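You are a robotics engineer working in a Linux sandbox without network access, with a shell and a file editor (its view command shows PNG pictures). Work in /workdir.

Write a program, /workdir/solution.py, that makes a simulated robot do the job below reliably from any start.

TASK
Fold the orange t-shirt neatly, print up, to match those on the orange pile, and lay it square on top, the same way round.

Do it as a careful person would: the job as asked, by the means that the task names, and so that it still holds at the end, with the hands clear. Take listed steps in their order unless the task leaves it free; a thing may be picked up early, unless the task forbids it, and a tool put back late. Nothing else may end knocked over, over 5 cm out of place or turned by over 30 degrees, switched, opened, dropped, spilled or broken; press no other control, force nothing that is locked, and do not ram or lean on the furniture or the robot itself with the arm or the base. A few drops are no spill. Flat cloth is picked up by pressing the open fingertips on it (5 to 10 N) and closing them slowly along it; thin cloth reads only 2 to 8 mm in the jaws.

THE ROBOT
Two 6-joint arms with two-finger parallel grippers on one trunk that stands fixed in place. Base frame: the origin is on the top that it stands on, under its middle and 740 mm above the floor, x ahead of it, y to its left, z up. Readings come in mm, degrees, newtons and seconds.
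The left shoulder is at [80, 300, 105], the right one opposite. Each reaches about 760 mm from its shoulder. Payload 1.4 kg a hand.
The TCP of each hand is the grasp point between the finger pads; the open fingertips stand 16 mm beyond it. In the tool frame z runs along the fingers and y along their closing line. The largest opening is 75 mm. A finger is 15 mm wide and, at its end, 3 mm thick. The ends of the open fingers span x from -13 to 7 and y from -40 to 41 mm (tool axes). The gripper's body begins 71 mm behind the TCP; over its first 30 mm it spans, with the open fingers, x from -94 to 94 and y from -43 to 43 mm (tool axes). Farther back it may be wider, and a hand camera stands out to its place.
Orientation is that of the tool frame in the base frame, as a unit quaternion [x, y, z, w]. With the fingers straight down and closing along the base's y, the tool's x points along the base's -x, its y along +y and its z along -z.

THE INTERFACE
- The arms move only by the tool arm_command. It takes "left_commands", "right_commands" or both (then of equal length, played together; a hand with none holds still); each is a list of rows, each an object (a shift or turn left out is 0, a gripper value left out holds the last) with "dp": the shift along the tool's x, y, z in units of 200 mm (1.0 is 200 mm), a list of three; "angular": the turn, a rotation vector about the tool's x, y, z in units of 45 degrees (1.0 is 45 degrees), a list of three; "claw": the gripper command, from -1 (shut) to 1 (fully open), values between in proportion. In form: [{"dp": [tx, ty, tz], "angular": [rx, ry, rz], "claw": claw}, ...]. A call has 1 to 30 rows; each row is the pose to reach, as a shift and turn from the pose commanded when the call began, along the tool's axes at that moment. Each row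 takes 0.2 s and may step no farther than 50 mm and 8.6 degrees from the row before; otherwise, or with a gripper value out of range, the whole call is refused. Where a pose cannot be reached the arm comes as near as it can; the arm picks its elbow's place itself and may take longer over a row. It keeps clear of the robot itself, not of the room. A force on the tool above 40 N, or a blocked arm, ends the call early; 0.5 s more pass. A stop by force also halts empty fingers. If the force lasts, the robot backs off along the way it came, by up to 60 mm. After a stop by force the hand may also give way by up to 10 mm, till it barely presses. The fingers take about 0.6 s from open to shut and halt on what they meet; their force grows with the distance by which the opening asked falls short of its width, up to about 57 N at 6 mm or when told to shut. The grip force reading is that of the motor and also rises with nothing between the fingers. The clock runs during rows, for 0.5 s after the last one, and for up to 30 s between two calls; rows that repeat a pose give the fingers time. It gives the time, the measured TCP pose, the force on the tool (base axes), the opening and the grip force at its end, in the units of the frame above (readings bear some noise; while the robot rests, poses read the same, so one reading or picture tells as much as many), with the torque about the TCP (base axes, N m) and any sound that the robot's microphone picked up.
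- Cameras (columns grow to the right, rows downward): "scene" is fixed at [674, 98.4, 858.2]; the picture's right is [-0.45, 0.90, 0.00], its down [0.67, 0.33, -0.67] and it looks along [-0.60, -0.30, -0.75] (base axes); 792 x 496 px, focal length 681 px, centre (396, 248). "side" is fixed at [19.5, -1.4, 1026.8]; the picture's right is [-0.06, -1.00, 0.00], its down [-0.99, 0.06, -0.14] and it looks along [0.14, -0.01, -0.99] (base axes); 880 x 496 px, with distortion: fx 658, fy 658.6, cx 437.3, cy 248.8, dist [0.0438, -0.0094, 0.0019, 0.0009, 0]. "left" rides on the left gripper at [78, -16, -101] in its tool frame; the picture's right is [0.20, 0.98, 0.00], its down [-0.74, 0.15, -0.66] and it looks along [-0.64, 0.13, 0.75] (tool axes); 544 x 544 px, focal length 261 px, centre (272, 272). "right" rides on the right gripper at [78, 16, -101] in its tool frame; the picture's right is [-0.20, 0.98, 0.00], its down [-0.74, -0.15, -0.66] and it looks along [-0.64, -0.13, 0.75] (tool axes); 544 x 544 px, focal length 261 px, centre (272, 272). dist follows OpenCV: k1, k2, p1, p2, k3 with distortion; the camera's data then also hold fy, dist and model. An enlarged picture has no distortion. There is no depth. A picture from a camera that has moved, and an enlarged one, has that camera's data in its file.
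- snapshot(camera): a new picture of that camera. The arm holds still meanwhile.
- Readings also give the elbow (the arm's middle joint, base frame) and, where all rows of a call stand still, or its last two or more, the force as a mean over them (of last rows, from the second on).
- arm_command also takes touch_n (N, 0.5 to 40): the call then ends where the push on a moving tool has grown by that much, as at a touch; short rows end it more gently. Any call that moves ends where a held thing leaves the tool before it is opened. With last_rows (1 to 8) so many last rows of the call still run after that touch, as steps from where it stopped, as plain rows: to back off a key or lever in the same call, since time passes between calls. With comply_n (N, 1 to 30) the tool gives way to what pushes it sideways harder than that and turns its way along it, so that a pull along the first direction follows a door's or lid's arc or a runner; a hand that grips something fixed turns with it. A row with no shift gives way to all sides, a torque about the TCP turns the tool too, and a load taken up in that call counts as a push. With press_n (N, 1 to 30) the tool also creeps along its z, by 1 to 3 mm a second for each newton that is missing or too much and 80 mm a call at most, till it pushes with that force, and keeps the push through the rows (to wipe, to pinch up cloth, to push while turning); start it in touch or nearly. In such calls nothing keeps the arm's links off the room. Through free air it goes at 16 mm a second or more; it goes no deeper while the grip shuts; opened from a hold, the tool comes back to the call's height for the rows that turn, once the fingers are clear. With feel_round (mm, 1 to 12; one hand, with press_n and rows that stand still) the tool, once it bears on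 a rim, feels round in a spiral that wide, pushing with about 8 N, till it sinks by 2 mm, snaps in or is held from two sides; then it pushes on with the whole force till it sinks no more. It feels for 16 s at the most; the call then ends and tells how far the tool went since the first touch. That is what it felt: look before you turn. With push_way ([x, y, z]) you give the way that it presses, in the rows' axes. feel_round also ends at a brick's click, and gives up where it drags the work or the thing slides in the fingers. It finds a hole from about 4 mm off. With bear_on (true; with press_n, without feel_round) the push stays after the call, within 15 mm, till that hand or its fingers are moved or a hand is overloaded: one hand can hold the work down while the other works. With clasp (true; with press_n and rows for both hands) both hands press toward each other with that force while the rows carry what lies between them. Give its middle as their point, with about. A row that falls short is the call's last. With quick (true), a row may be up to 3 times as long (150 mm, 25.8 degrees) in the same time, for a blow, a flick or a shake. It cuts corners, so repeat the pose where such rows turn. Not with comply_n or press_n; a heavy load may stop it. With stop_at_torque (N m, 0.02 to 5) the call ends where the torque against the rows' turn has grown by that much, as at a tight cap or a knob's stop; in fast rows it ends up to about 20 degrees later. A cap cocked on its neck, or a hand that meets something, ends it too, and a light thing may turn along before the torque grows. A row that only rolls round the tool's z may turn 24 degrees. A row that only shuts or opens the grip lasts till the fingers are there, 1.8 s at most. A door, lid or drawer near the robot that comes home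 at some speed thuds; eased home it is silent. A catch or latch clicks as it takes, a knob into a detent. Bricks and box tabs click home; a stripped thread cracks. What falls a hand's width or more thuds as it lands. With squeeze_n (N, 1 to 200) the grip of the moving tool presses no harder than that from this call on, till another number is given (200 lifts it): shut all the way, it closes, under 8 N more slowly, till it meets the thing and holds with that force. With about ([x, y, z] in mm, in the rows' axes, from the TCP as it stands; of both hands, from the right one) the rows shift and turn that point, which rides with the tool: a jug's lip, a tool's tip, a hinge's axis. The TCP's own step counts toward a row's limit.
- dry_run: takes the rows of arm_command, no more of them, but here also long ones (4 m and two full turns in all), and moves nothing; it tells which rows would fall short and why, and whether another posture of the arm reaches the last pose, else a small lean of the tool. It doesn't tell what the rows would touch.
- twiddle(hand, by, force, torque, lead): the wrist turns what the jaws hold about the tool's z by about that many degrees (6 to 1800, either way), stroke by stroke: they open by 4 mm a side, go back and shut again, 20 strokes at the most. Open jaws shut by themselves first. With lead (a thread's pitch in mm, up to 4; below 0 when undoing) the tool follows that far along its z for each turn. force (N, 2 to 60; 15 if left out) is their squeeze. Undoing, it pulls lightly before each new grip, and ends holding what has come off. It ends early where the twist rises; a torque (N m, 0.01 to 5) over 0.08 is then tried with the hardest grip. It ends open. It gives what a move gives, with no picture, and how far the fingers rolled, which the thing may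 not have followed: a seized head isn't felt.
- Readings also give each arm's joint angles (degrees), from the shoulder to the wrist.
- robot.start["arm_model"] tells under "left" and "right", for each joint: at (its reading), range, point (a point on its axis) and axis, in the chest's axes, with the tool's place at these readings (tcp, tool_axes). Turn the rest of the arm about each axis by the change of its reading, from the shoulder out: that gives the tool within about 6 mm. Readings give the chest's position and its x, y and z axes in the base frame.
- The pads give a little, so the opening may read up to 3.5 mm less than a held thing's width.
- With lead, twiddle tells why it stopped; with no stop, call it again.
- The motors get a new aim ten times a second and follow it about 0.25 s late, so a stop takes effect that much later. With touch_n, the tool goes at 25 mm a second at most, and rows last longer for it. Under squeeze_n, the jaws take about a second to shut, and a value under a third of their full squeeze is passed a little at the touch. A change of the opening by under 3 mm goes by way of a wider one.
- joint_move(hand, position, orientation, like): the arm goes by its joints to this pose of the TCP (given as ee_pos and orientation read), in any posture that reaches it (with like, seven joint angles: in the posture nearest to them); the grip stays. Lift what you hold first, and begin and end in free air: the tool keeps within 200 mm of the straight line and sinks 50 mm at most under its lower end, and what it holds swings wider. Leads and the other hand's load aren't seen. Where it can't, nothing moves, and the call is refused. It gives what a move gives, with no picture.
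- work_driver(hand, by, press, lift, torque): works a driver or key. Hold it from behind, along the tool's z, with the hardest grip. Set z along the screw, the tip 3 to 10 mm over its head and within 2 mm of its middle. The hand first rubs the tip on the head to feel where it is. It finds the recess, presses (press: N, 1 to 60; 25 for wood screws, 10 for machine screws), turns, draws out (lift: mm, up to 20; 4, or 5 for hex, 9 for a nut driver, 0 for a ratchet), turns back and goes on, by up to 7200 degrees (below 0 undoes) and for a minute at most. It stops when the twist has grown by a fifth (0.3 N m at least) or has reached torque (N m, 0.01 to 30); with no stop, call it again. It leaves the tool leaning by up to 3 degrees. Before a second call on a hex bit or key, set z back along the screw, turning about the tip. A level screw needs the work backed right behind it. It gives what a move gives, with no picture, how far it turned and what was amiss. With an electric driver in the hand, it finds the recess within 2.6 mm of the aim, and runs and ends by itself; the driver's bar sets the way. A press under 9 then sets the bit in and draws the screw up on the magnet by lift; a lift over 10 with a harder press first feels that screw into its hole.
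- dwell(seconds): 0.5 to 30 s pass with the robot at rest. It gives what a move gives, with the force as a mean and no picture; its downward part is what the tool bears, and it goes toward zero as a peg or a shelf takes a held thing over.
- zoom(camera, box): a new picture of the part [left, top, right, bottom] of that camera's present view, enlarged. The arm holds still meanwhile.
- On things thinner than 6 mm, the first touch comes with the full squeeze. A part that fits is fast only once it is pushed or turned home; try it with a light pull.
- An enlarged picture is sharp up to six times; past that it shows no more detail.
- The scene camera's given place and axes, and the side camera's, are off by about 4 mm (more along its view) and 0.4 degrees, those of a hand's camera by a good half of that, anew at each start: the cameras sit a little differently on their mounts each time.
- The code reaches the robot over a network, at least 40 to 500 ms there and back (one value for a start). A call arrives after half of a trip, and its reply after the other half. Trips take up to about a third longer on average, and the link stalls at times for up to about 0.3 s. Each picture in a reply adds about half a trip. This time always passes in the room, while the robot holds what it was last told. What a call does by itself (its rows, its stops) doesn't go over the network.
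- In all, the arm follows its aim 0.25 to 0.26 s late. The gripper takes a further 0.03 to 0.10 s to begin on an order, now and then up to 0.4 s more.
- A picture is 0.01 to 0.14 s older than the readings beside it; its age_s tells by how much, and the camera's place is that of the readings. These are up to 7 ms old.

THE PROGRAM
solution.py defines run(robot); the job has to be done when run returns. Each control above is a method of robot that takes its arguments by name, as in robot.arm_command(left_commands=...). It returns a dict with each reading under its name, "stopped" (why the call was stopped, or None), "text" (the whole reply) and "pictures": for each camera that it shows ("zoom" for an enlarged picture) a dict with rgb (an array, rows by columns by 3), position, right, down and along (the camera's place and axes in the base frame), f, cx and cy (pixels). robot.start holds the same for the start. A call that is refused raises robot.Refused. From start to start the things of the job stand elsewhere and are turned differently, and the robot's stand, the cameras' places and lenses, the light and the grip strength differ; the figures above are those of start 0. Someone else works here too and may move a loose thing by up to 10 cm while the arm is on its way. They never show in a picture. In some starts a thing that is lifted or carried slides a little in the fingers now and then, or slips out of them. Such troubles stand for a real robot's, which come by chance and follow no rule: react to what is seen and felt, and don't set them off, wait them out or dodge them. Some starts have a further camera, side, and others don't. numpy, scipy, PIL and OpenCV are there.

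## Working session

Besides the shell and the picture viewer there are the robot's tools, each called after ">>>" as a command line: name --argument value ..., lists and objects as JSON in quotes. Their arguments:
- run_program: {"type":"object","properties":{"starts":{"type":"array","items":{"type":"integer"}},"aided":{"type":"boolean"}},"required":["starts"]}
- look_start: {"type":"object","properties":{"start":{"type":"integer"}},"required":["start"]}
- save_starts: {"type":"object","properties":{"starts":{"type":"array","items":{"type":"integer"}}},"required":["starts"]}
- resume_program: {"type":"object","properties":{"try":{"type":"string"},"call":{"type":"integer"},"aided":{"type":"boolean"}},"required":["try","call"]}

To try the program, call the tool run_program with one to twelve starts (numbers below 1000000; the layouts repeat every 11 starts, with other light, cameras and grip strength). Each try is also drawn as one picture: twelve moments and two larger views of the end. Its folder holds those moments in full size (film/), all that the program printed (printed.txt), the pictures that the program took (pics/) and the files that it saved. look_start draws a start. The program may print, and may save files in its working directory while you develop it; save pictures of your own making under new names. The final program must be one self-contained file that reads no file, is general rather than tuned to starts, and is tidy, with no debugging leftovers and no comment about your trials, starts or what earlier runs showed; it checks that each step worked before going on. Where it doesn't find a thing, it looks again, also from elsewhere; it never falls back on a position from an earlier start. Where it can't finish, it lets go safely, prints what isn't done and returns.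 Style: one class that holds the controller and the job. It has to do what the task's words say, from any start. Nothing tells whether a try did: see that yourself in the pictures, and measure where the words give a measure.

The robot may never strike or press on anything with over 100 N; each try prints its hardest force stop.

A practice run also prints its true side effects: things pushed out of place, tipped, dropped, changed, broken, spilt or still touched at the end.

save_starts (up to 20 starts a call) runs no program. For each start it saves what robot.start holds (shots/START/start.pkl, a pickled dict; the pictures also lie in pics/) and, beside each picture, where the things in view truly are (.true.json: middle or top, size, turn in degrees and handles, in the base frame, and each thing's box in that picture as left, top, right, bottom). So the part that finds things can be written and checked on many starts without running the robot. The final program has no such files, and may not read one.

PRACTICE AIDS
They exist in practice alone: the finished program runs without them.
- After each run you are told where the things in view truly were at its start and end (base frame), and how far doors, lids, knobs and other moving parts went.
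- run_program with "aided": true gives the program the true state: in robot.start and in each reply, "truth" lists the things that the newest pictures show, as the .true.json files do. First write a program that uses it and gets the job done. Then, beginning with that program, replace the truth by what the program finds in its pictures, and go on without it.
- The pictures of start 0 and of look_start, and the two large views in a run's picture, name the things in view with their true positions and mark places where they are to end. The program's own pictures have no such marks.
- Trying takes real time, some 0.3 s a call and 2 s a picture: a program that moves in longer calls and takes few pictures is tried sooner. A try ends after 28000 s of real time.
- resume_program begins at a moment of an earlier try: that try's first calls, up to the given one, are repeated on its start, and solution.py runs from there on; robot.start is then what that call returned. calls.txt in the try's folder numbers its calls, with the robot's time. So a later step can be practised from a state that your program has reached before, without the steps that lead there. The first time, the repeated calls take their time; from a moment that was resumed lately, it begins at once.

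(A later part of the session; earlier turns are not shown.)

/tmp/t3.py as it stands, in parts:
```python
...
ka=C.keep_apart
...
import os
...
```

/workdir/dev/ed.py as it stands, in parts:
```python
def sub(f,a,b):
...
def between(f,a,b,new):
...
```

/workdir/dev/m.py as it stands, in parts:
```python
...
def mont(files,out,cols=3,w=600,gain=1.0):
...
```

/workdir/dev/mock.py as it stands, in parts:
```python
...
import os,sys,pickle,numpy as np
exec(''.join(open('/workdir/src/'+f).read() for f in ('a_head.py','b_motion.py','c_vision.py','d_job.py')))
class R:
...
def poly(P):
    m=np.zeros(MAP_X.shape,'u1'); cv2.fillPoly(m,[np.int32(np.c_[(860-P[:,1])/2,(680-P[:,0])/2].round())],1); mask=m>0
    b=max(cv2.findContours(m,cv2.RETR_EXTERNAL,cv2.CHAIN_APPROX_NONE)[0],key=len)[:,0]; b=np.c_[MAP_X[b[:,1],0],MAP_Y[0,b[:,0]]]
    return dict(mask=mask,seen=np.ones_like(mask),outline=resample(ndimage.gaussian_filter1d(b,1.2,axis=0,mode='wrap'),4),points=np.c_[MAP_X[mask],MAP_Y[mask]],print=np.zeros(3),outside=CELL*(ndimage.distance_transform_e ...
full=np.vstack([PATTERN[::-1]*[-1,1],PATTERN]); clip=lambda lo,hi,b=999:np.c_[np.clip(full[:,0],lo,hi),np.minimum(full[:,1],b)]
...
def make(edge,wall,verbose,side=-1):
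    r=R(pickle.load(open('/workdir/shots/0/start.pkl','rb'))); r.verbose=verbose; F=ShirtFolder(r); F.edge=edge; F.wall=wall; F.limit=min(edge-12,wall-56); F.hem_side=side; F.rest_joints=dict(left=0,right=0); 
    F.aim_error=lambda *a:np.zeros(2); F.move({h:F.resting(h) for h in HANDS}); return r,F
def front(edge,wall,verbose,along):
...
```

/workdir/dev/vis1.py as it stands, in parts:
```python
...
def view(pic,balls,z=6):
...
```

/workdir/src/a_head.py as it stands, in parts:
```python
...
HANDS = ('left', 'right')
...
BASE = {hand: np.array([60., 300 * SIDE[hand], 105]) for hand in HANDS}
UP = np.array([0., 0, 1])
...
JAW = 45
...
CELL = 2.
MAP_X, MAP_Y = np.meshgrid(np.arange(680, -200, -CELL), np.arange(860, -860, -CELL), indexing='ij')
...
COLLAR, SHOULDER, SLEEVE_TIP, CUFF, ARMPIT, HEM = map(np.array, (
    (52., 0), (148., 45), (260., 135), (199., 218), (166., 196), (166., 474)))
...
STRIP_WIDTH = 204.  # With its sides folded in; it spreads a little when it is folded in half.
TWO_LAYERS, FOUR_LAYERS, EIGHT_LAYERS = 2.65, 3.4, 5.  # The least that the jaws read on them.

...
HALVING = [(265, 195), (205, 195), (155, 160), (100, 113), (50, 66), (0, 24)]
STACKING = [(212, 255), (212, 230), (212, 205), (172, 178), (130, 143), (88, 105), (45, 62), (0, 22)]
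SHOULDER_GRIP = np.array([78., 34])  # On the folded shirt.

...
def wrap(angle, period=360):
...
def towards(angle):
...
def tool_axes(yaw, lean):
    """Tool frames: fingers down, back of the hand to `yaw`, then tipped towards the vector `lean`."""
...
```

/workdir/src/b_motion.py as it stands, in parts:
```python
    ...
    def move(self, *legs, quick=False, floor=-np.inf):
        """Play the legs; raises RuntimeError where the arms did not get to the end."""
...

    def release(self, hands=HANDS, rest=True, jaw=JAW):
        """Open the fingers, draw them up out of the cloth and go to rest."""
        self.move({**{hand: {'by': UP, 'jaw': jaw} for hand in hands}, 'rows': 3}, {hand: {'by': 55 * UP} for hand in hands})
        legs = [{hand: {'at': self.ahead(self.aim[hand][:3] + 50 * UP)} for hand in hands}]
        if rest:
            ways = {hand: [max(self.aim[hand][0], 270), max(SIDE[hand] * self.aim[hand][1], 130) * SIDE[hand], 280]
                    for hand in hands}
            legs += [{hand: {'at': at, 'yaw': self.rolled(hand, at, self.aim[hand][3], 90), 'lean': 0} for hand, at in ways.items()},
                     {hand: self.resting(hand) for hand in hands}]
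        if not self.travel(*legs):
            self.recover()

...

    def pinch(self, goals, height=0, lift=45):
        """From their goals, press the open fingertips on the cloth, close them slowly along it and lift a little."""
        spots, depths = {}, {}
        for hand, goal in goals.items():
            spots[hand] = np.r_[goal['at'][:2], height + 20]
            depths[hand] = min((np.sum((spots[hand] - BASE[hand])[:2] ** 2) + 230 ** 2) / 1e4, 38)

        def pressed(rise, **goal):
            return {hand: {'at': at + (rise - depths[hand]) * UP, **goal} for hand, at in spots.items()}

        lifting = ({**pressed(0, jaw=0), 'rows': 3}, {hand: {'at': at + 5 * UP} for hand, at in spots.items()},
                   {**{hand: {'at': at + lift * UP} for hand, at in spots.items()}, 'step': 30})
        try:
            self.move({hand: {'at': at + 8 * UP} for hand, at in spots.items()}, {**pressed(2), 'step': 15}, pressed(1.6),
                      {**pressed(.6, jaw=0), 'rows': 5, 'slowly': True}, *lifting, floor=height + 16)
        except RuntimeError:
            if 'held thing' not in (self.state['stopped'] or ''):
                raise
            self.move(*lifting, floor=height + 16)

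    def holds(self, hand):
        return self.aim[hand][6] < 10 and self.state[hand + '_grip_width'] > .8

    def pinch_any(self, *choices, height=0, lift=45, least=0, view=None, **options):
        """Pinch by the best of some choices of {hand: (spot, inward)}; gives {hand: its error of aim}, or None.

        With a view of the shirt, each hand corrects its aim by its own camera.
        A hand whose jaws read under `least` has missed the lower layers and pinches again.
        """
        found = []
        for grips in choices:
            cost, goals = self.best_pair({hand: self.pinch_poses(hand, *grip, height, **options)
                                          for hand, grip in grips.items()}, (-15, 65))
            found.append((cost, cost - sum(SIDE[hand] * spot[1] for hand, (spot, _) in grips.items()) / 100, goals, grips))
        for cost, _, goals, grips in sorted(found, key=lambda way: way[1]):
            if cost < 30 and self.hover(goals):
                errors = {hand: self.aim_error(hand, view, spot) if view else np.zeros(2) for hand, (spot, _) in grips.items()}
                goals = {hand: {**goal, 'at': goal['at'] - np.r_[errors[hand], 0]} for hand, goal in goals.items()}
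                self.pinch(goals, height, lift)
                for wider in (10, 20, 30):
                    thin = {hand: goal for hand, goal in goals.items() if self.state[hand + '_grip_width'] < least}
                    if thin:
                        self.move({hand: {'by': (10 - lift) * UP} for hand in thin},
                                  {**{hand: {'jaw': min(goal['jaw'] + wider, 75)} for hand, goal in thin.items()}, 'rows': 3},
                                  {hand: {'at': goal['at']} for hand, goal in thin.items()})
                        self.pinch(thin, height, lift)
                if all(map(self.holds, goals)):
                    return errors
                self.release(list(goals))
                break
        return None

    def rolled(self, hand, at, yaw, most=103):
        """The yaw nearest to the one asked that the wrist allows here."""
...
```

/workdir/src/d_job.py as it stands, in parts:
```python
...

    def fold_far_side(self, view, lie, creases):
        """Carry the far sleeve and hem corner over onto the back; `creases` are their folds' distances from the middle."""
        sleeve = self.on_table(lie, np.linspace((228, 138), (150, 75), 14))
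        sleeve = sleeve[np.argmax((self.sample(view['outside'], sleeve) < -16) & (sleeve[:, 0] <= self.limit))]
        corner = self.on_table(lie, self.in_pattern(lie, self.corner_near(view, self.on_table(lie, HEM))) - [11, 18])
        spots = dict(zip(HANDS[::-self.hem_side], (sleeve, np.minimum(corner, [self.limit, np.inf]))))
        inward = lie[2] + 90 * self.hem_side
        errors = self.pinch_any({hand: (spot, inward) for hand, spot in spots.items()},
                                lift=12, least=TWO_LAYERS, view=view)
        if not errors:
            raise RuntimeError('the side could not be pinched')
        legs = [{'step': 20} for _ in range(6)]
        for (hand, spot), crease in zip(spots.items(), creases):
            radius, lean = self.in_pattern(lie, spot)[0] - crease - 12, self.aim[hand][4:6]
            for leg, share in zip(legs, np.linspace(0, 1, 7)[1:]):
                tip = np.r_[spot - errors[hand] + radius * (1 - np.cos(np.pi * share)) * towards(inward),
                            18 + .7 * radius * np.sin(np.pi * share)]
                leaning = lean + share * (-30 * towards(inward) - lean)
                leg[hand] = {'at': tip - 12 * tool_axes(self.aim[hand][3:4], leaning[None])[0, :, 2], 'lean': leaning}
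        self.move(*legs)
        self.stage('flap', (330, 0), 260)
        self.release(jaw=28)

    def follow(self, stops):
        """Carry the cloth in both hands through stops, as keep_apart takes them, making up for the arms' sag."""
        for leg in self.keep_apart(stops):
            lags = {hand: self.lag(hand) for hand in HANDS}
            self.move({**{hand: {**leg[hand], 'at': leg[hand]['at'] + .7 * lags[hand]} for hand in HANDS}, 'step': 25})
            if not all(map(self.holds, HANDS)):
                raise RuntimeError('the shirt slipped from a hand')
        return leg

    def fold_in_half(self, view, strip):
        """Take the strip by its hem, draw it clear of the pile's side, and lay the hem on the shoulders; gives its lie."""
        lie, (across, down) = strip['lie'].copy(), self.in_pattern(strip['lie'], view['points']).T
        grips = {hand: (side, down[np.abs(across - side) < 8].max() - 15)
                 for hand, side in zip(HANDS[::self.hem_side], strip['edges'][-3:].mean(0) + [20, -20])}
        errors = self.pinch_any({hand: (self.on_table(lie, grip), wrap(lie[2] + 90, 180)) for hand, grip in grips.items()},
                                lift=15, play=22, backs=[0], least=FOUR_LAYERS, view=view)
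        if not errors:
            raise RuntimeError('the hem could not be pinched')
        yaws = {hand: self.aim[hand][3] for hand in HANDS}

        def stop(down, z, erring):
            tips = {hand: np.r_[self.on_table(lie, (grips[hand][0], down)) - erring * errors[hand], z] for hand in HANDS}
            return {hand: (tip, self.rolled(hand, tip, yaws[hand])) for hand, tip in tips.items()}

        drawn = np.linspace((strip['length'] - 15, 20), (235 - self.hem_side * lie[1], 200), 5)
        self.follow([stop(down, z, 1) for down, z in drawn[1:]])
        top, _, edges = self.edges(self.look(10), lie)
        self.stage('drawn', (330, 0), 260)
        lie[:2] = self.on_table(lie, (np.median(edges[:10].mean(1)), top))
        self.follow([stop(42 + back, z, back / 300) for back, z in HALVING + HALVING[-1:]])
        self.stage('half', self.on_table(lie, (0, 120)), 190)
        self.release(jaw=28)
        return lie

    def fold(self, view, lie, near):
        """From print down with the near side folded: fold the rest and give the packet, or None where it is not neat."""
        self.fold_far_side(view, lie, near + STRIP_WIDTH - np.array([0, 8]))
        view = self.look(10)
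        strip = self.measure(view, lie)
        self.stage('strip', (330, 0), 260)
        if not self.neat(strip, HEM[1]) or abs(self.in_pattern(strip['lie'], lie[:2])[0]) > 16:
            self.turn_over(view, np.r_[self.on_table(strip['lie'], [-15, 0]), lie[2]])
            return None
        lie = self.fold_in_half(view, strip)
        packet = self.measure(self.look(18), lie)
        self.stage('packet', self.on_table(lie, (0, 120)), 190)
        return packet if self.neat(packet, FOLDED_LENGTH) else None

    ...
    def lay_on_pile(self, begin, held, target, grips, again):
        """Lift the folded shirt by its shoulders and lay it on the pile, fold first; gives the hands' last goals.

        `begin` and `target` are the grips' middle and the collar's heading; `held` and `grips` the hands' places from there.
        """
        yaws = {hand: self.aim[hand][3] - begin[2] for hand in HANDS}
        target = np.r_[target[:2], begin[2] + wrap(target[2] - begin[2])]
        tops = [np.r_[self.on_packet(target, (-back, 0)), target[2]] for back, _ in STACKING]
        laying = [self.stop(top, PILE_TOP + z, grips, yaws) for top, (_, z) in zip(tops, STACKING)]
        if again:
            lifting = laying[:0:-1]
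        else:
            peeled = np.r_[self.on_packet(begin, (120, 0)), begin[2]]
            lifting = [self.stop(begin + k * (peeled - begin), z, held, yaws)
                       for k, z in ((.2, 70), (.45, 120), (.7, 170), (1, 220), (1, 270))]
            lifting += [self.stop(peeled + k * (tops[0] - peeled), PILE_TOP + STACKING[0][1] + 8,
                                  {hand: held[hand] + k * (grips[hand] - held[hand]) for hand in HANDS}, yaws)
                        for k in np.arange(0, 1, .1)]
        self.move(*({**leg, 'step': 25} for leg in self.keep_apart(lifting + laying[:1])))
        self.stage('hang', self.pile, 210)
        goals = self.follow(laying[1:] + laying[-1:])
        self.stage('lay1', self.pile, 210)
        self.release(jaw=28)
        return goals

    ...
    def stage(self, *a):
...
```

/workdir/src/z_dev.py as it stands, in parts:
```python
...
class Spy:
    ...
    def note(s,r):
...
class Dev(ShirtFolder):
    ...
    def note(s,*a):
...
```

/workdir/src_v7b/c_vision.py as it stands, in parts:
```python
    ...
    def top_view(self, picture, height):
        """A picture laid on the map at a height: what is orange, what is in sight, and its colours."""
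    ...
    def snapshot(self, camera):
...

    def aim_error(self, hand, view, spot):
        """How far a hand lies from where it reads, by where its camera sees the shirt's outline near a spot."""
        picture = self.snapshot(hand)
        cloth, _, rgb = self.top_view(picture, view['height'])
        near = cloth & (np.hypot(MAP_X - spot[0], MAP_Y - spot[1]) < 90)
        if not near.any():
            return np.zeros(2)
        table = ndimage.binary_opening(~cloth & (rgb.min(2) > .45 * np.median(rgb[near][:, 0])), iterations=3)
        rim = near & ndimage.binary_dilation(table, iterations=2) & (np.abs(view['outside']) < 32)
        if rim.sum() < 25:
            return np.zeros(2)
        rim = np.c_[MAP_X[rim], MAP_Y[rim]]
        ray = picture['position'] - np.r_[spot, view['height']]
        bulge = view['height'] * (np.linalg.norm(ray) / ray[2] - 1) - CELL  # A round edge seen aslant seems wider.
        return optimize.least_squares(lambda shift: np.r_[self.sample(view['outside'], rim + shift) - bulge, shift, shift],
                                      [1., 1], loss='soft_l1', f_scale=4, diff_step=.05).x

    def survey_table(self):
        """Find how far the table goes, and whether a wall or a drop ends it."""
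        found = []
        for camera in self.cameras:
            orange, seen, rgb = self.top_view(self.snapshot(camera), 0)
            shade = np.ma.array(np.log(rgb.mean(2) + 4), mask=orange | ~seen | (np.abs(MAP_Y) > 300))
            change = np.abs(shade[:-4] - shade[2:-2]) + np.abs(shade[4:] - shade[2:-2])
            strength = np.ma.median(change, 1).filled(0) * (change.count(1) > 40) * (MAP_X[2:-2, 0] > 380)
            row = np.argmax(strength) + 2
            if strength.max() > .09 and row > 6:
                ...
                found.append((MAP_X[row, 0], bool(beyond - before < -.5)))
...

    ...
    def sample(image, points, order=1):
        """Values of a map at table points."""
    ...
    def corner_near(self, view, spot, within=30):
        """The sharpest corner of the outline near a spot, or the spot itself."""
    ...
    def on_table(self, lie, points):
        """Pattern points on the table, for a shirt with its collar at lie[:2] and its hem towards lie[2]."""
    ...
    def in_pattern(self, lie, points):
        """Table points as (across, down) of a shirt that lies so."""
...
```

```bash
cd /workdir; grep -v -E "push/|feel_table|swing" runs/023_start18/log.txt | cut -c1-250 | sed 's/STAGE \([a-z0-9]*\).*own_corners/STAGE \1/' ; ls runs/023_start18/z*.jpg; cat dev/m.py
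```

```text
#5 job/job 2 t=178/4 l[320, 345, 360] F[-2, -1, -6] w45.1 r[320, -346, 360] F[-2, 2, -6] w45.4 
   read [143.7, -545.7] -1.3 42580
edge 602.0 602.0 [216.5, -552.4, -1.3] -1 -1
   T [[211, -193, 6], [415, -240, 16], [547, 106, 1], [318, 154, 8]] [293, 232, 2] 0.7 28.0
   look make_packet area 131896 print 643
   fit -90 [304.0, 248.9, -95.3] -1.9 7.6 8.6
   NOTE near [-117.1, -104.3] [-118.3, -118.6, -117.1, -117.2, -113.7, -112.0, -108.3, -104.4, -102.7, -95.1]
   slabs [[248, -518, -3], [240, -520, -1]] believed [216.5, -552.4, -1.3]
#16 <genexpr>/travel 15 t=194/17 l[397, 196, 82] F[0, 0, 1] w45.1 r[356, -209, 80] F[0, 0, 0] w45.1 
   aim left [0.3, 2.7]
   aim right [-7.0, -4.5]
#19 pinch/pinch 15 t=200/39 l[404, 190, 56] F[0, 0, -3] w3.4 r[370, -201, 55] F[-1, 0, -2] w3.1 
   PINCH None ('left', [401, 192], -95, [0, 0]) ('right', [371, -204], 84, [0, 0])
#20 hang_up/hang_up 12 t=204/57 l[389, 198, 437] F[0, 1, -5] w3.4 r[384, -199, 444] F[3, 0, 6] w3.1 
#21 hang_up/hang_up 1 t=205/61 l[384, 213, 444] F[1, -2, 7] w3.4 r[388, -213, 449] F[-2, 0, -7] w3.1 
#22 hang_up/hang_up 1 t=206/65 l[388, 226, 449] F[-3, -3, -7] w3.4 r[387, -227, 452] F[-3, 2, -9] w3.1 
#23 hang_up/hang_up 4 t=207/73 l[380, 225, 461] F[-1, -2, -3] w3.4 r[378, -223, 454] F[-1, 2, -4] w3.1 
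   span 461.5
#25 turn_over/lay_sideways 27 t=214/103 l[189, 265, 39] F[1, -1, 0] w3.4 r[185, -165, 34] F[3, 3, 0] w2.8 
#26 lay_sideways/release 5 t=216/112 l[190, 270, 86] F[0, -1, -1] w45.1 r[186, -168, 85] F[0, 0, -2] w45.1 
#28 release/travel 20 t=221/115 l[320, 346, 361] F[-2, -1, -6] w45.1 r[320, -347, 359] F[-2, 1, -7] w45.1 
   T [[430, -163, 2], [231, -180, 18], [321, 180, 10], [503, 183, 1]] [270, 284, 2] 0.8 29.0
   look make_packet area 136132 print 0
   fit -90 [265.8, 297.8, -88.3] 1.0 11.4 12.5
   NOTE near [-108.3, -110.6] [-105.4, -106.6, -107.8, -109.0, -110.1, -111.3, -112.4, -111.6, -110.7, -110.0, -109.1]
   slabs [[248, -518, -3], [240, -520, -1]] believed [216.5, -552.4, -1.3]
#32 <genexpr>/travel 9 t=225/119 l[477, 168, 84] F[0, 0, 0] w45.1 r[419, -144, 83] F[0, -1, 1] w45.1 
   aim left [-11.2, 4.9]
   aim right [-8.9, -10.3]
#35 pinch/pinch 15 t=231/142 l[495, 164, 31] F[-4, 2, -2] w3.4 r[432, -130, 35] F[-7, -3, -2] w3.4 
   PINCH None ('left', [497, 166], 1, [19, 0]) ('right', [434, -134], 1, [0, 0])
#36 fold/fold_far_side 17 t=236/168 l[270, 151, 35] F[4, -1, 1] w3.4 r[329, -129, 34] F[4, 2, 3] w3.4 
   STAGE flap': [[336.0, -141.0, 8.0], [232.0, -179.0, 18.0], [3
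#39 fold_far_side/release 5 t=243/209 l[273, 149, 83] F[1, 1, -2] w28.3 r[332, -128, 82] F[0, 0, -2] w28.3 
#41 release/travel 12 t=246/214 l[322, 340, 361] F[-1, 0, -6] w45.4 r[324, -337, 359] F[0, 0, -3] w45.4 
   T [[335, -149, 12], [235, -177, 18], [335, 175, 7], [306, 157, 16]] [287, 279, 4] 0.5 40.0
   look fold area 87360 print 0
   measured [265.5, 288.1, -89.9] 468.0 w 188.9 [[-87, -89, -91, -93, -95, -97, -97, -97, -96, -94], [86, 88, 90, 92, 96, 100, 100, 100, 97, 89]]
   STAGE strip': [[335.0, -149.0, 12.0], [235.0, -177.0, 18.0], 
   neat True
#47 <genexpr>/travel 13 t=252/220 l[327, -154, 87] F[1, -1, 2] w45.4 r[176, -169, 74] F[0, 0, 2] w45.4 
   aim right [0.3, -21.6]
   aim left [-8.3, 12.0]
#50 pinch/pinch 15 t=257/244 l[340, -173, 44] F[-4, 7, -1] w3.4 r[184, -140, 36] F[0, 0, -3] w3.4 
   PINCH None ('left', [336, -167], -43, [21, -20]) ('right', [182, -150], 8, [34, 5])
#51 fold_in_half/follow 3 t=259/253 l[343, -183, 76] F[-5, 7, -2] w3.1 r[184, -160, 75] F[-2, 0, -3] w3.4 
#52 fold_in_half/follow 2 t=260/263 l[339, -200, 99] F[0, -1, -2] w3.1 r[187, -180, 119] F[-1, 1, -3] w3.4 
#53 fold_in_half/follow 3 t=262/274 l[341, -225, 160] F[0, 0, -2] w3.1 r[190, -194, 166] F[-1, 0, -5] w3.4 
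#54 fold_in_half/follow 2 t=263/284 l[338, -232, 193] F[0, 1, -3] w3.1 r[192, -214, 212] F[0, 0, -3] w3.4 
   T [[327, -191, 161], [215, -241, 194], [339, 22, 7], [309, 5, 16]] [294, 129, 4] 0.4 198.0
   look fold_in_half area 52292 print 0
   STAGE drawn': [[327.0, -191.0, 162.0], [215.0, -241.0, 
#59 fold_in_half/follow 2 t=266/309 l[302, -253, 205] F[5, -12, 4] w3.1 r[150, -233, 213] F[-1, 0, 1] w3.4 
#60 fold_in_half/follow 3 t=267/318 l[298, -195, 211] F[3, -7, 4] w3.1 r[137, -177, 203] F[2, 0, 0] w3.4 
#61 fold_in_half/follow 3 t=268/327 l[299, -133, 166] F[5, -6, 2] w3.1 r[145, -133, 175] F[1, 0, 1] w3.4 
#62 fold_in_half/follow 3 t=270/341 l[293, -82, 122] F[5, -6, 1] w3.1 r[146, -78, 126] F[1, 0, 3] w3.4 
#63 fold_in_half/follow 3 t=271/354 l[300, -33, 80] F[2, -3, 0] w3.1 r[146, -29, 82] F[1, 0, 2] w3.4 
#64 fold_in_half/follow 3 t=273/370 l[300, 15, 48] F[0, 0, 3] w3.1 r[153, 12, 40] F[0, 0, 3] w3.4 
#65 fold_in_half/follow 1 t=274/380 l[297, 18, 35] F[-4, 2, 1] w3.1 r[150, 16, 39] F[0, 1, 4] w3.4 
   STAGE half': [[261.0, 38.0, 26.0], [190.0, -10.0, 30.0], [3
#68 fold_in_half/release 5 t=277/412 l[293, 22, 72] F[0, 0, -2] w28.0 r[150, 18, 85] F[0, 0, -2] w28.3 
#70 release/travel 27 t=284/428 l[319, 341, 360] F[-2, -2, -8] w45.1 r[322, -336, 361] F[-1, 0, -6] w45.4 
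   T [[256, 37, 31], [194, -6, 42], [323, 9, 7], [291, 10, 18]] [296, 119, 4] 0.3 56.0
   look fold area 48680 print 0
   measured [274.4, 134.5, -100.5] 275.2 w 184.5 [[-83, -85, -86, -86, -87, -106, -99, -91, -92, -95, -95], [89, 90, 90, 91, 91, 91, 91, 93, 94, 96, 95]]
   STAGE packet': [[256.0, 37.0, 31.0], [194.0, -6.0, 42.0], 
   neat False
   read [138.7, -546.7] -2.2 44064
   read [154.3, -536.6] -1.4 30792
   located [227.1, -544.4, -2.2] slabs [[248, -518, -3], [240, -520, -1]]
   route [310.0, -285.0, -2.2]
   push 73 149 skew -13 lean 5 from [227.1, -544.4, -2.2]
   floor 0.5
   read [188.1, -418.3] 3.7 37688
   read [192.9, -405.2] 4.6 34056
   located [266.1, -405.4, 3.7] slabs [[279, -393, 2], [268, -386, 6]]
   route [310.0, -285.0, -2.2]
   push 73 127 skew -19 lean 5 from [266.1, -405.4, 3.7]
   floor -0.7
   read [233.9, -294.4] 4.3 40928
   read [231.6, -275.1] 4.5 35252
   located [304.8, -274.6, 4.3] slabs [[311, -275, 3], [300, -271, 6]]
   route [310.0, -285.0, -2.2]
   T [[256, 37, 31], [194, -6, 42], [323, 9, 7], [291, 10, 18]] [296, 119, 4] 0.3 56.0
   look stack area 48844 print 0
   read [225.3, -270.8] 6.6 43400
   read [220.1, -273.7] 6.0 36964
   sighted [] by hand [304.8, -274.6, 184.3] slabs [[311, -275, 3], [300, -271, 6]]
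   measured [274.3, 134.1, -100.5] 275.4 w 185.2 [[-86, -87, -87, -86, -88, -106, -101, -91, -92, -94, -94], [88, 89, 89, 91, 91, 92, 92, 94, 95, 97, 99]]
   neat False
#114 <genexpr>/travel 23 t=347/510 l[187, 110, 78] F[3, -3, 2] w54.9 r[347, 83, 90] F[0, 0, 1] w54.9 
   aim left [-0.5, 16.7]
   aim right [-3.3, -15.1]
#117 pinch/pinch 15 t=358/578 l[189, 89, 35] F[0, 0, -3] w5.0 r[350, 104, 42] F[-6, -5, -2] w3.6 
   PINCH None ('left', [186, 99], -10, [19, -3]) ('right', [351, 97], -50, [-12, 15])
#118 pinch_any/pinch_any 5 t=360/592 r[359, 108, 85] F[-5, -4, 0] w65.2 
#119 pinch/pinch 15 t=370/659 r[350, 104, 40] F[-4, -4, -1] w3.6 
   PINCH None ('right', [351, 97], -50, [-12, 15])
#120 pinch_any/pinch_any 5 t=372/675 r[358, 108, 81] F[-3, -3, 0] w75.0 
#121 pinch/pinch 15 t=387/777 r[348, 103, 39] F[-5, -3, -1] w4.5 
   PINCH None ('right', [351, 97], -50, [-12, 15])
#122 pinch_any/pinch_any 5 t=389/791 r[354, 106, 71] F[0, 0, -2] w75.0 
#123 pinch/pinch 15 t=404/912 r[349, 101, 44] F[-7, -5, -2] w5.0 
   PINCH None ('right', [351, 97], -50, [-12, 15])
   read None None False
   read [220.0, -273.8] 6.1 36984
   sighted [] by hand [304.8, -274.6, 184.3] slabs [[311, -275, 3], [300, -271, 6]]
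#126 stack/lay_on_pile 30 t=412/994 l[321, -120, 313] F[-3, 6, -8] w4.8 r[396, -257, 315] F[-3, 2, -6] w4.8 
#127 stack/lay_on_pile 6 t=414/1013 l[402, -186, 304] F[-6, 9, -6] w4.8 r[414, -346, 301] F[-3, 4, -5] w4.8 
   STAGE hang': [[411.0, -283.0, 274.0], [316.0, -2
#130 lay_on_pile/follow 2 t=416/1033 l[408, -194, 284] F[-5, 10, -8] w4.8 r[417, -346, 286] F[-4, 2, -4] w4.8 
#131 lay_on_pile/follow 2 t=417/1044 l[404, -194, 246] F[1, -6, 4] w4.8 r[419, -347, 266] F[0, 0, 1] w4.8 
#132 lay_on_pile/follow 3 t=419/1056 l[369, -199, 237] F[-3, 6, -4] w4.8 r[383, -346, 225] F[5, -1, 3] w4.8 
#133 lay_on_pile/follow 3 t=420/1070 l[327, -204, 200] F[2, -5, 2] w4.8 r[339, -355, 194] F[4, -1, 2] w4.8 
#134 lay_on_pile/follow 3 t=421/1085 l[285, -205, 166] F[0, -3, 2] w4.8 r[297, -352, 159] F[3, -1, 1] w4.8 
#135 lay_on_pile/follow 3 t=423/1100 l[244, -204, 105] F[2, -7, 2] w4.8 r[254, -356, 117] F[3, -1, 1] w4.8 
#136 lay_on_pile/follow 3 t=424/1115 l[215, -211, 79] F[4, -5, 3] w4.8 r[213, -356, 80] F[2, 0, 3] w4.8 
#137 lay_on_pile/follow 1 t=425/1129 l[202, -217, 78] F[1, -4, 2] w4.8 r[212, -359, 78] F[3, 0, 4] w4.8 
   STAGE lay1': [[224.0, -286.0, 63.0], [337.0, -205.0, 
#140 lay_on_pile/release 5 t=428/1159 l[191, -216, 123] F[0, 0, -1] w27.7 r[210, -366, 119] F[1, 0, -2] w27.7 
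#142 release/travel 22 t=433/1168 l[321, 346, 360] F[-1, 0, -7] w44.8 r[321, -342, 360] F[-2, 0, -6] w44.8 
   read None None False
   read None None False
   read None None False
   read None None False
   TROUBLE stack the print on the pile does not show
#151 attempt/recover 3 t=448/1181 l[321, 345, 362] F[-2, -1, -5] w44.8 
#152 recover/attempt 1 t=449/1182 l[321, 345, 362] F[-1, -1, -6] w44.8 
#153 attempt/recover 3 t=451/1184 r[281, -270, 222] F[3, 0, 2] w44.8 
#154 recover/attempt 1 t=452/1184 r[281, -270, 221] F[2, 0, 3] w44.8 
#155 joint_move []
#156 joint_move []
runs/023_start18/z023_hang.jpg
runs/023_start18/z037_flap_side.jpg
runs/023_start18/z038_flap_scene.jpg
runs/023_start18/z044_strip_side.jpg
runs/023_start18/z045_strip_scene.jpg
runs/023_start18/z057_drawn_side.jpg
runs/023_start18/z058_drawn_scene.jpg
runs/023_start18/z066_half_side.jpg
runs/023_start18/z067_half_scene.jpg
runs/023_start18/z073_packet_side.jpg
runs/023_start18/z074_packet_scene.jpg
runs/023_start18/z128_hang_side.jpg
runs/023_start18/z129_hang_scene.jpg
runs/023_start18/z138_lay1_side.jpg
runs/023_start18/z139_lay1_scene.jpg
runs/023_start18/z157_end_side.jpg
runs/023_start18/z158_end_scene.jpg
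import sys,cv2,numpy as np,os
def mont(files,out,cols=3,w=600,gain=1.0):
    ims=[]
    for f in files:
        im=cv2.imread(f) if isinstance(f,str) else f
        im=cv2.resize(im,(w,int(im.shape[0]*w/im.shape[1])),interpolation=cv2.INTER_AREA if im.shape[1]>w else cv2.INTER_CUBIC)
        im=np.clip(im*gain,0,255).astype('u1')
        if isinstance(f,str): cv2.putText(im,os.path.basename(f)[:-4],(4,16),0,0.55,(0,255,0),2)
        ims.append(im)
    rows=[]
    for i in range(0,len(ims),cols):
        r=ims[i:i+cols]; h=max(a.shape[0] for a in r)
        row=np.zeros((h,w*cols,3),'u1')
        for j,a in enumerate(r): row[:a.shape[0],j*w:(j+1)*w]=a
        rows.append(row)
    cv2.imwrite(out,np.vstack(rows),[cv2.IMWRITE_JPEG_QUALITY,90])
if __name__=='__main__':
    mont(sys.argv[3:],'/workdir/v/m.jpg',int(sys.argv[1]),int(sys.argv[2]),float(os.environ.get('G',1.2)))
```

```bash
cd /workdir/runs/023_start18; python3 ../../dev/m.py 4 480 z037_flap_side.jpg z038_flap_scene.jpg z044_strip_side.jpg z045_strip_scene.jpg z057_drawn_side.jpg z058_drawn_scene.jpg z066_half_side.jpg z067_half_scene.jpg z073_packet_side.jpg z074_packet_scene.jpg z129_hang_scene.jpg z158_end_scene.jpg
```

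```text
(no output)
```

View /workdir/v/m.jpg

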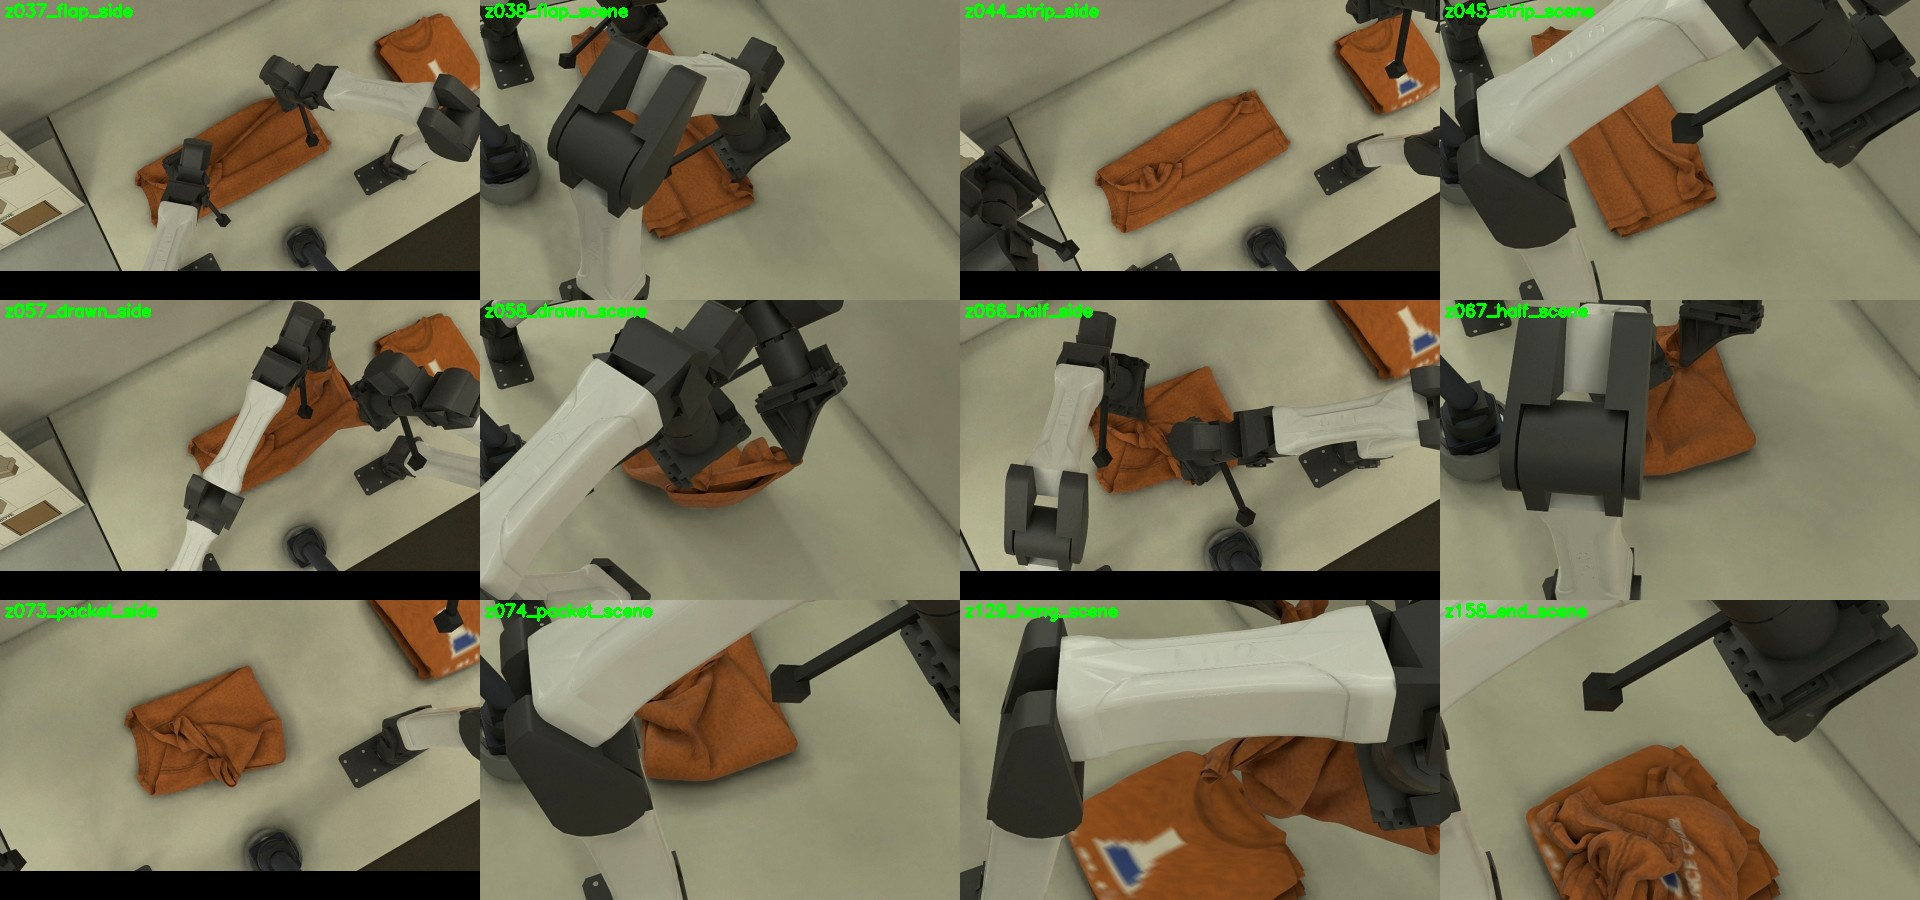

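```bash
cd /workdir/runs/023_start18; ls v*png; python3 - <<'EOF'
import cv2,sys,numpy as np
sys.path.insert(0,'/workdir/dev')
from m import mont
a=cv2.imread('z044_strip_side.jpg'); print(a.shape); h,w=a.shape[:2]
A=a[int(h*.28):int(h*.9),int(w*.24):int(w*.72)]
b=cv2.imread('z057_drawn_side.jpg'); B=b[0:int(h*.8),int(w*.35):int(w*.95)]
import glob
v=sorted(glob.glob('v*fold_in_half.png'))[0]
mont([A,B,'z058_drawn_scene.jpg',v],'/workdir/v/m.jpg',2,800,1.3)
EOF
```

```text
v014_make_packet.png
v030_make_packet.png
v043_fold.png
v056_fold_in_half.png
v072_fold.png
v110_stack.png
(497, 880, 3)
```

View /workdir/v/m.jpg

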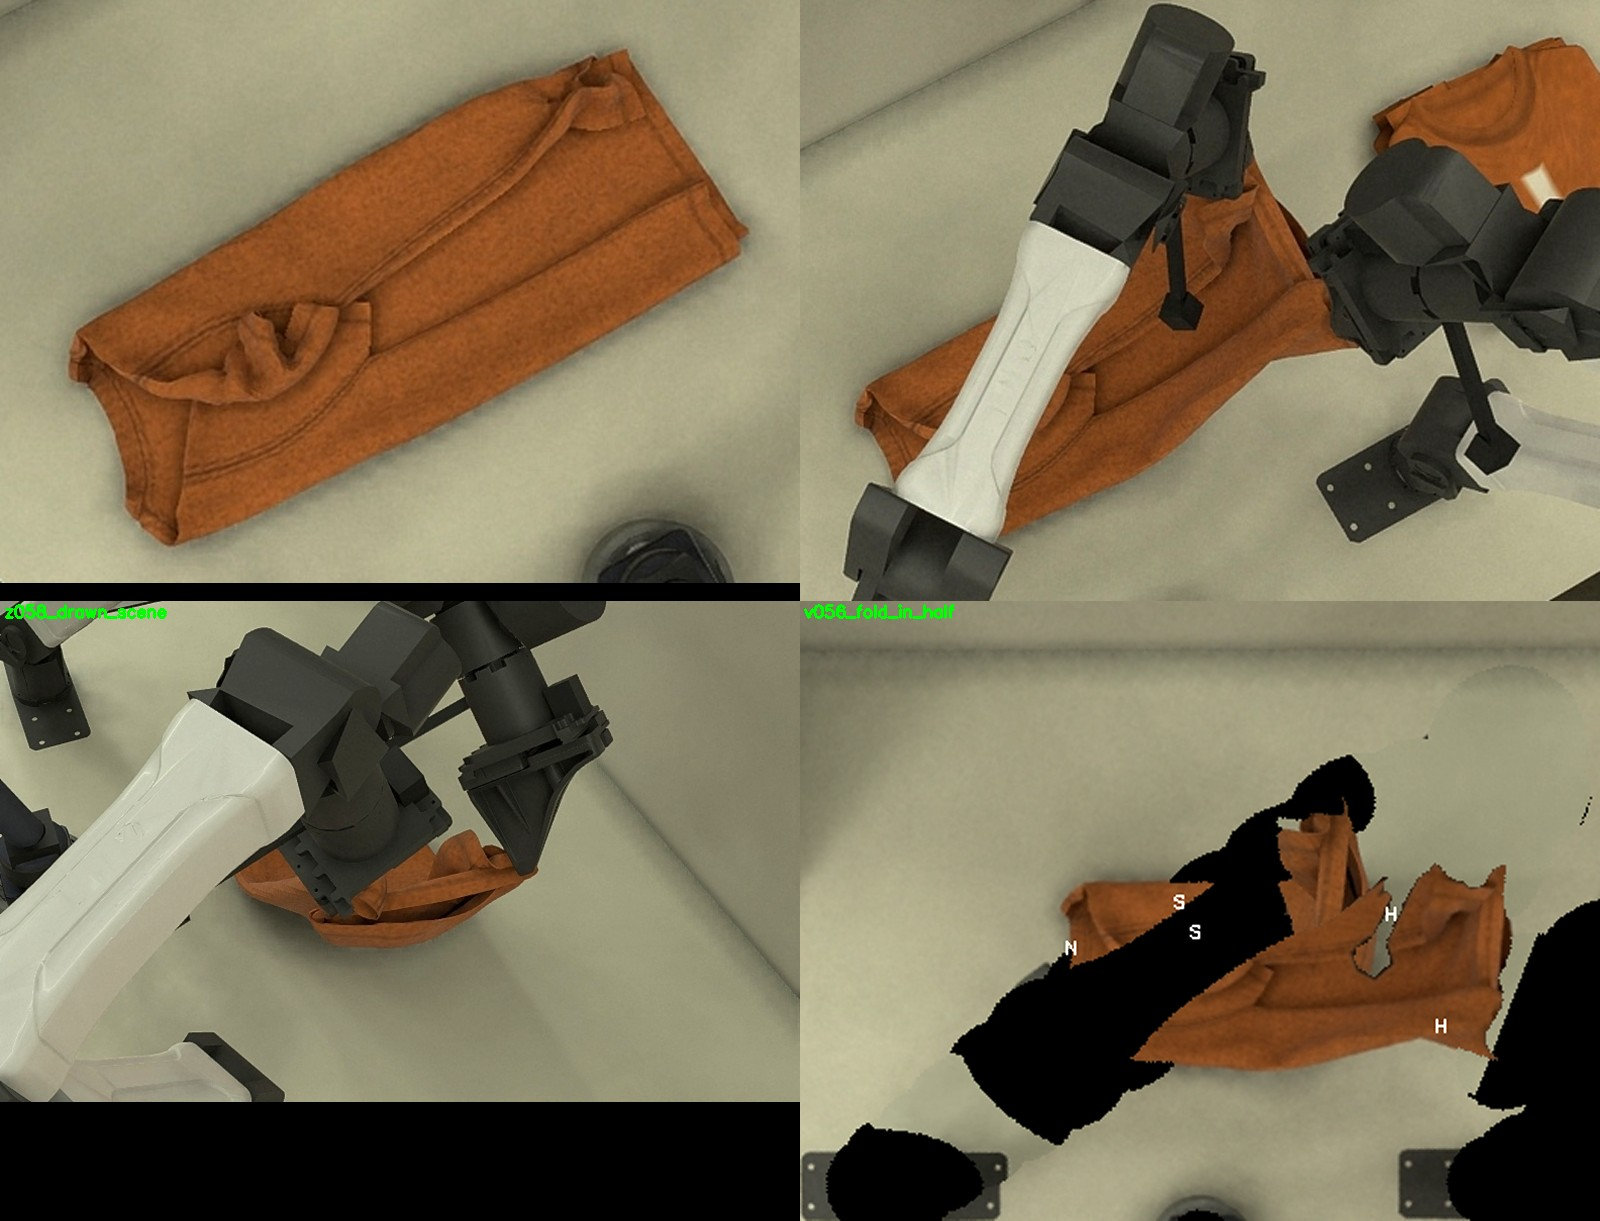

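```bash
cd /workdir; cat > /tmp/e6.py <<'EOF'
import sys; sys.path.insert(0,'/workdir/dev')
from ed import *
sub('a_head.py',"= 2.65, 3.4, 5.","= 2.65, 3.9, 5.5")
between('c_vision.py','    def aim_error(','    def survey_table','''    def rim(self, picture, height, spot, radius):
        """Points near a spot where a picture shows the cloth's edge against the table."""
        cloth, _, rgb = self.top_view(picture, height)
        near = cloth & (np.hypot(MAP_X - spot[0], MAP_Y - spot[1]) < radius)
        if near.any():
            table = ndimage.binary_opening(~cloth & (rgb.min(2) > .45 * np.median(rgb[near][:, 0])), iterations=3)
            near &= ndimage.binary_dilation(table, iterations=2)
        return np.c_[MAP_X[near], MAP_Y[near]]

    def register(self, rim, view, bulge=0):
        """The small shift that lays points of the cloth's edge on its outline in a view."""
        rim = rim[np.abs(self.sample(view['outside'], rim)) < 32]
        if len(rim) < 25:
            return np.zeros(2)
        return optimize.least_squares(
            lambda shift: np.r_[self.sample(view['outside'], rim + shift) - bulge + CELL, shift, shift],
            [1., 1], loss='soft_l1', f_scale=4, diff_step=.05).x

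    def aim_error(self, hand, view, spot):
        """How far a hand lies from where it reads, by where its camera sees the shirt's outline near a spot."""
        picture = self.snapshot(hand)
        ray = picture['position'] - np.r_[spot, view['height']]
        bulge = view['height'] * (np.linalg.norm(ray) / ray[2] - 1)  # A round edge seen aslant seems wider.
        return self.register(self.rim(picture, view['height'], spot, 90), view, bulge)

''')
between('b_motion.py','    def pinch(self','    def holds','''    def pinch(self, goals, height=0, lift=45, slide=(0, 0)):
        """From their goals, press the open fingertips on the cloth, close them slowly along it and lift a little.

        A slide of the hands while they close keeps one finger where it is, so that it does not draw the cloth along.
        """
        depths = {hand: min((np.sum((goal['at'] - BASE[hand])[:2] ** 2) + 230 ** 2) / 1e4, 38) for hand, goal in goals.items()}

        def above(rise, pressing, shift=slide, **more):
            return {hand: {'at': np.r_[goal['at'][:2] + shift, height + 20 + rise - pressing * depths[hand]], **more}
                    for hand, goal in goals.items()}

        lifting = {**above(0, 1, jaw=0), 'rows': 3}, above(5, 0), {**above(lift, 0), 'step': 30}
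        try:
            self.move(above(8, 0, 0), {**above(2, 1, 0), 'step': 15}, above(1.6, 1, 0),
                      {**above(.6, 1, jaw=0), 'rows': 5, 'slowly': True}, *lifting, floor=height + 16)
        except RuntimeError:
            if 'held thing' not in (self.state['stopped'] or ''):
                raise
            self.move(*lifting, floor=height + 16)

''')
sub('b_motion.py','height=0, lift=45, least=0, view=None, **options):','height=0, lift=45, slide=(0, 0), least=0, view=None, **options):')
sub('b_motion.py','self.pinch(goals, height, lift)','self.pinch(goals, height, lift, slide)')
sub('b_motion.py','self.pinch(thin, height, lift)','self.pinch(thin, height, lift, slide)')
sub('b_motion.py','''    def release(self, hands=HANDS, rest=True, jaw=JAW):
        """Open the fingers, draw them up out of the cloth and go to rest."""
        self.move({**{hand: {'by': UP, 'jaw': jaw} for hand in hands}, 'rows': 3}, {hand: {'by': 55 * UP} for hand in hands})
''','''    def release(self, hands=HANDS, rest=True, sweep=None):
        """Open the fingers, draw them up out of the cloth and go to rest. A sweep first lays over the edge that they held."""
        legs = [{**{hand: {'by': UP, 'jaw': JAW if sweep is None else 26} for hand in hands}, 'rows': 3}]
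        if sweep is not None:
            legs.append({**{hand: {'by': np.r_[sweep, 0]} for hand in hands}, 'step': 15})
        self.move(*legs, {hand: {'by': 55 * UP} for hand in hands})
''')
between('d_job.py','    def fold_far_side','    def follow','''    def fold_far_side(self, view, lie, creases):
        """Carry the far sleeve and hem corner over onto the back; `creases` are their folds' distances from the middle."""
        sleeve = self.on_table(lie, np.linspace((245, 152), (150, 85), 40))
        sleeve = sleeve[np.argmax((self.sample(view['outside'], sleeve) < -12) & (sleeve[:, 0] <= self.limit - 12))]
        corner = self.on_table(lie, self.in_pattern(lie, self.corner_near(view, self.on_table(lie, HEM))) - [11, 22])
        grips = dict(zip(HANDS[::-self.hem_side], ((sleeve, lie[2] + 20 * self.hem_side), (corner, lie[2]))))
        inward = towards(lie[2] + 90 * self.hem_side)
        errors = self.pinch_any(grips, lift=12, slide=20 * inward, play=18, least=TWO_LAYERS, view=view)
        if not errors:
            raise RuntimeError('the side could not be pinched')
        legs = [{'step': 20} for _ in range(6)]
        for (hand, (spot, _)), crease in zip(grips.items(), creases):
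            radius, lean = self.in_pattern(lie, spot)[0] - crease - 26, self.aim[hand][4:6]
            for leg, share in zip(legs, np.linspace(0, 1, 7)[1:]):
                tip = np.r_[spot - errors[hand] + (20 + radius - radius * np.cos(np.pi * share)) * inward,
                            14 + .7 * radius * np.sin(np.pi * share)]
                leaning = (1 - share) * lean
                leg[hand] = {'at': tip - 16 * tool_axes(self.aim[hand][3:4], leaning[None])[0, :, 2], 'lean': leaning}
        self.move(*legs)
        self.stage('flap', (330, 0), 260)
        self.release(sweep=45 * inward)

''')
between('d_job.py','    def fold_in_half','    def fold(self','''    def fold_in_half(self, view, strip):
        """Take the strip by its hem, draw it clear of the pile's side, and lay the hem on the shoulders; gives its lie."""
        lie, (across, down) = strip['lie'].copy(), self.in_pattern(strip['lie'], view['points']).T
        sides = dict(zip(HANDS[::self.hem_side], strip['edges'][-2:].mean(0) + [12, -12]))
        hem = {hand: down[np.abs(across - side) < 8].max() - 17 for hand, side in sides.items()}
        errors = self.pinch_any({hand: (self.on_table(lie, (sides[hand], hem[hand])), wrap(lie[2] + 90, 180)) for hand in HANDS},
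                                lift=15, play=22, backs=[0], least=TWO_LAYERS, view=view)
        if not errors:
            raise RuntimeError('the hem could not be pinched')
        yaws = {hand: self.aim[hand][3] for hand in HANDS}
        for hand in HANDS:  # A hand that has only the folded side must go farther out to keep the hem taut.
            sides[hand] += np.sign(sides[hand]) * (6 if self.state[hand + '_grip_width'] > FOUR_LAYERS else 20)

        def stop(down, z):
            tips = {hand: np.r_[self.on_table(lie, (sides[hand], down)) - errors[hand], z] for hand in HANDS}
            return {hand: (tip, self.rolled(hand, tip, yaws[hand])) for hand, tip in tips.items()}

        farthest = 235 - self.hem_side * lie[1]
        self.follow([stop(down, z) for down, z in np.linspace((strip['length'] - 15, 20), (farthest, 200), 5)[1:]])
        drawn = (farthest - TRAILING) * towards(lie[2])
        rim = np.vstack([self.rim(self.snapshot(camera), view['height'], lie[:2] + drawn, 160) for camera in self.cameras])
        lie[:2] += drawn - self.register(rim - drawn, view)
        self.note('drawn', drawn, len(rim), lie, sides)
        self.stage('drawn', (330, 0), 260)
        self.follow([stop(42 + back, z) for back, z in HALVING + HALVING[-1:]])
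        self.stage('half', self.on_table(lie, (0, 120)), 190)
        self.release(sweep=-35 * towards(lie[2]))
        return lie

''')
sub('d_job.py',"""        self.stage('lay1', self.pile, 210)
        self.release(jaw=28)""","""        self.stage('lay1', self.pile, 210)
        self.release(sweep=30 * towards(target[2]))""")
sub('a_head.py',"SHOULDER_GRIP =","TRAILING = 366.  # How far the collar trails behind the hands when they draw the strip by its raised hem.\nSHOULDER_GRIP =")
s=open('/workdir/dev/mock.py').read()
s=s.replace("F.aim_error=lambda *a:np.zeros(2);","F.aim_error=lambda *a:np.zeros(2); F.rim=lambda *a:np.zeros((0,2)); F.snapshot=lambda c:0;").replace("return dict(mask=mask,","return dict(height=5,mask=mask,")
open('/workdir/dev/mock.py','w').write(s)
EOF
python3 /tmp/e6.py; F=1 python3 /tmp/t3.py | cut -c1-200 | grep -v -E "push|JOINT|attempt|release|^lay|array|gaps" | grep -v -E "bp (0|1\.4|2\.[23]|3\.8|4\.2|6\.0)"
```

```text
== (600, 600)
   bp 7.0 {'left': ([186, 168, 70], -8, [34, -5]), 'right': ([367, 162, 70], 26, [31, 15])} [147, 4]
   ka 4 gap 67 lean [36, 56] {'left': ([185, 237, 211], -8, [19, -10]), 'right': ([377, 226, 206], 26, [26, 49])}
   ka 7 gap 69 lean [24, 49] {'left': ([186, -85, 34], -8, [19, -15]), 'right': ([382, -95, 33], 26, [-3, 34])}
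half [ 286. -131.   90.]
== (550, 550)
   bp 7.0 {'left': ([164, 178, 70], -8, [34, -5]), 'right': ([345, 172, 70], 26, [31, 15])} [135, 5]
   ka 4 gap 60 lean [36, 53] {'left': ([163, 237, 210], -8, [24, -10]), 'right': ([356, 226, 207], 26, [21, 49])}
   ka 7 gap 70 lean [28, 47] {'left': ([163, -85, 34], -8, [24, -15]), 'right': ([360, -94, 34], 26, [-3, 29])}
half [ 264. -131.   90.]
== (450, inf)
   bp 1.1 {'left': ([410, 174, 70], -90, [0, 0]), 'right': ([424, -176, 70], -70, [0, 0])} [203, 216]
   bp 6.9 {'left': ([154, 182, 70], -8, [34, -5]), 'right': ([337, 176, 70], 26, [31, 15])} [130, 5]
   ka 4 gap 65 lean [39, 52] {'left': ([152, 237, 210], -8, [29, -10]), 'right': ([346, 227, 207], 26, [31, 42])}
   ka 7 gap 65 lean [31, 45] {'left': ([153, -83, 34], -8, [17, -25]), 'right': ([351, -94, 34], 26, [-3, 27])}
half [ 254.  -131.    89.8]
== (497, inf)
   bp 1.1 {'left': ([410, 174, 70], -90, [0, 0]), 'right': ([470, -144, 70], 109, [0, 0])} [150, 216]
   bp 6.9 {'left': ([154, 182, 70], -8, [34, -5]), 'right': ([337, 176, 70], 26, [31, 15])} [130, 5]
   ka 4 gap 65 lean [39, 52] {'left': ([152, 237, 210], -8, [29, -10]), 'right': ([346, 227, 207], 26, [31, 42])}
   ka 7 gap 65 lean [31, 45] {'left': ([153, -83, 34], -8, [17, -25]), 'right': ([351, -94, 34], 26, [-3, 27])}
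half [ 254.  -131.    89.8]
```

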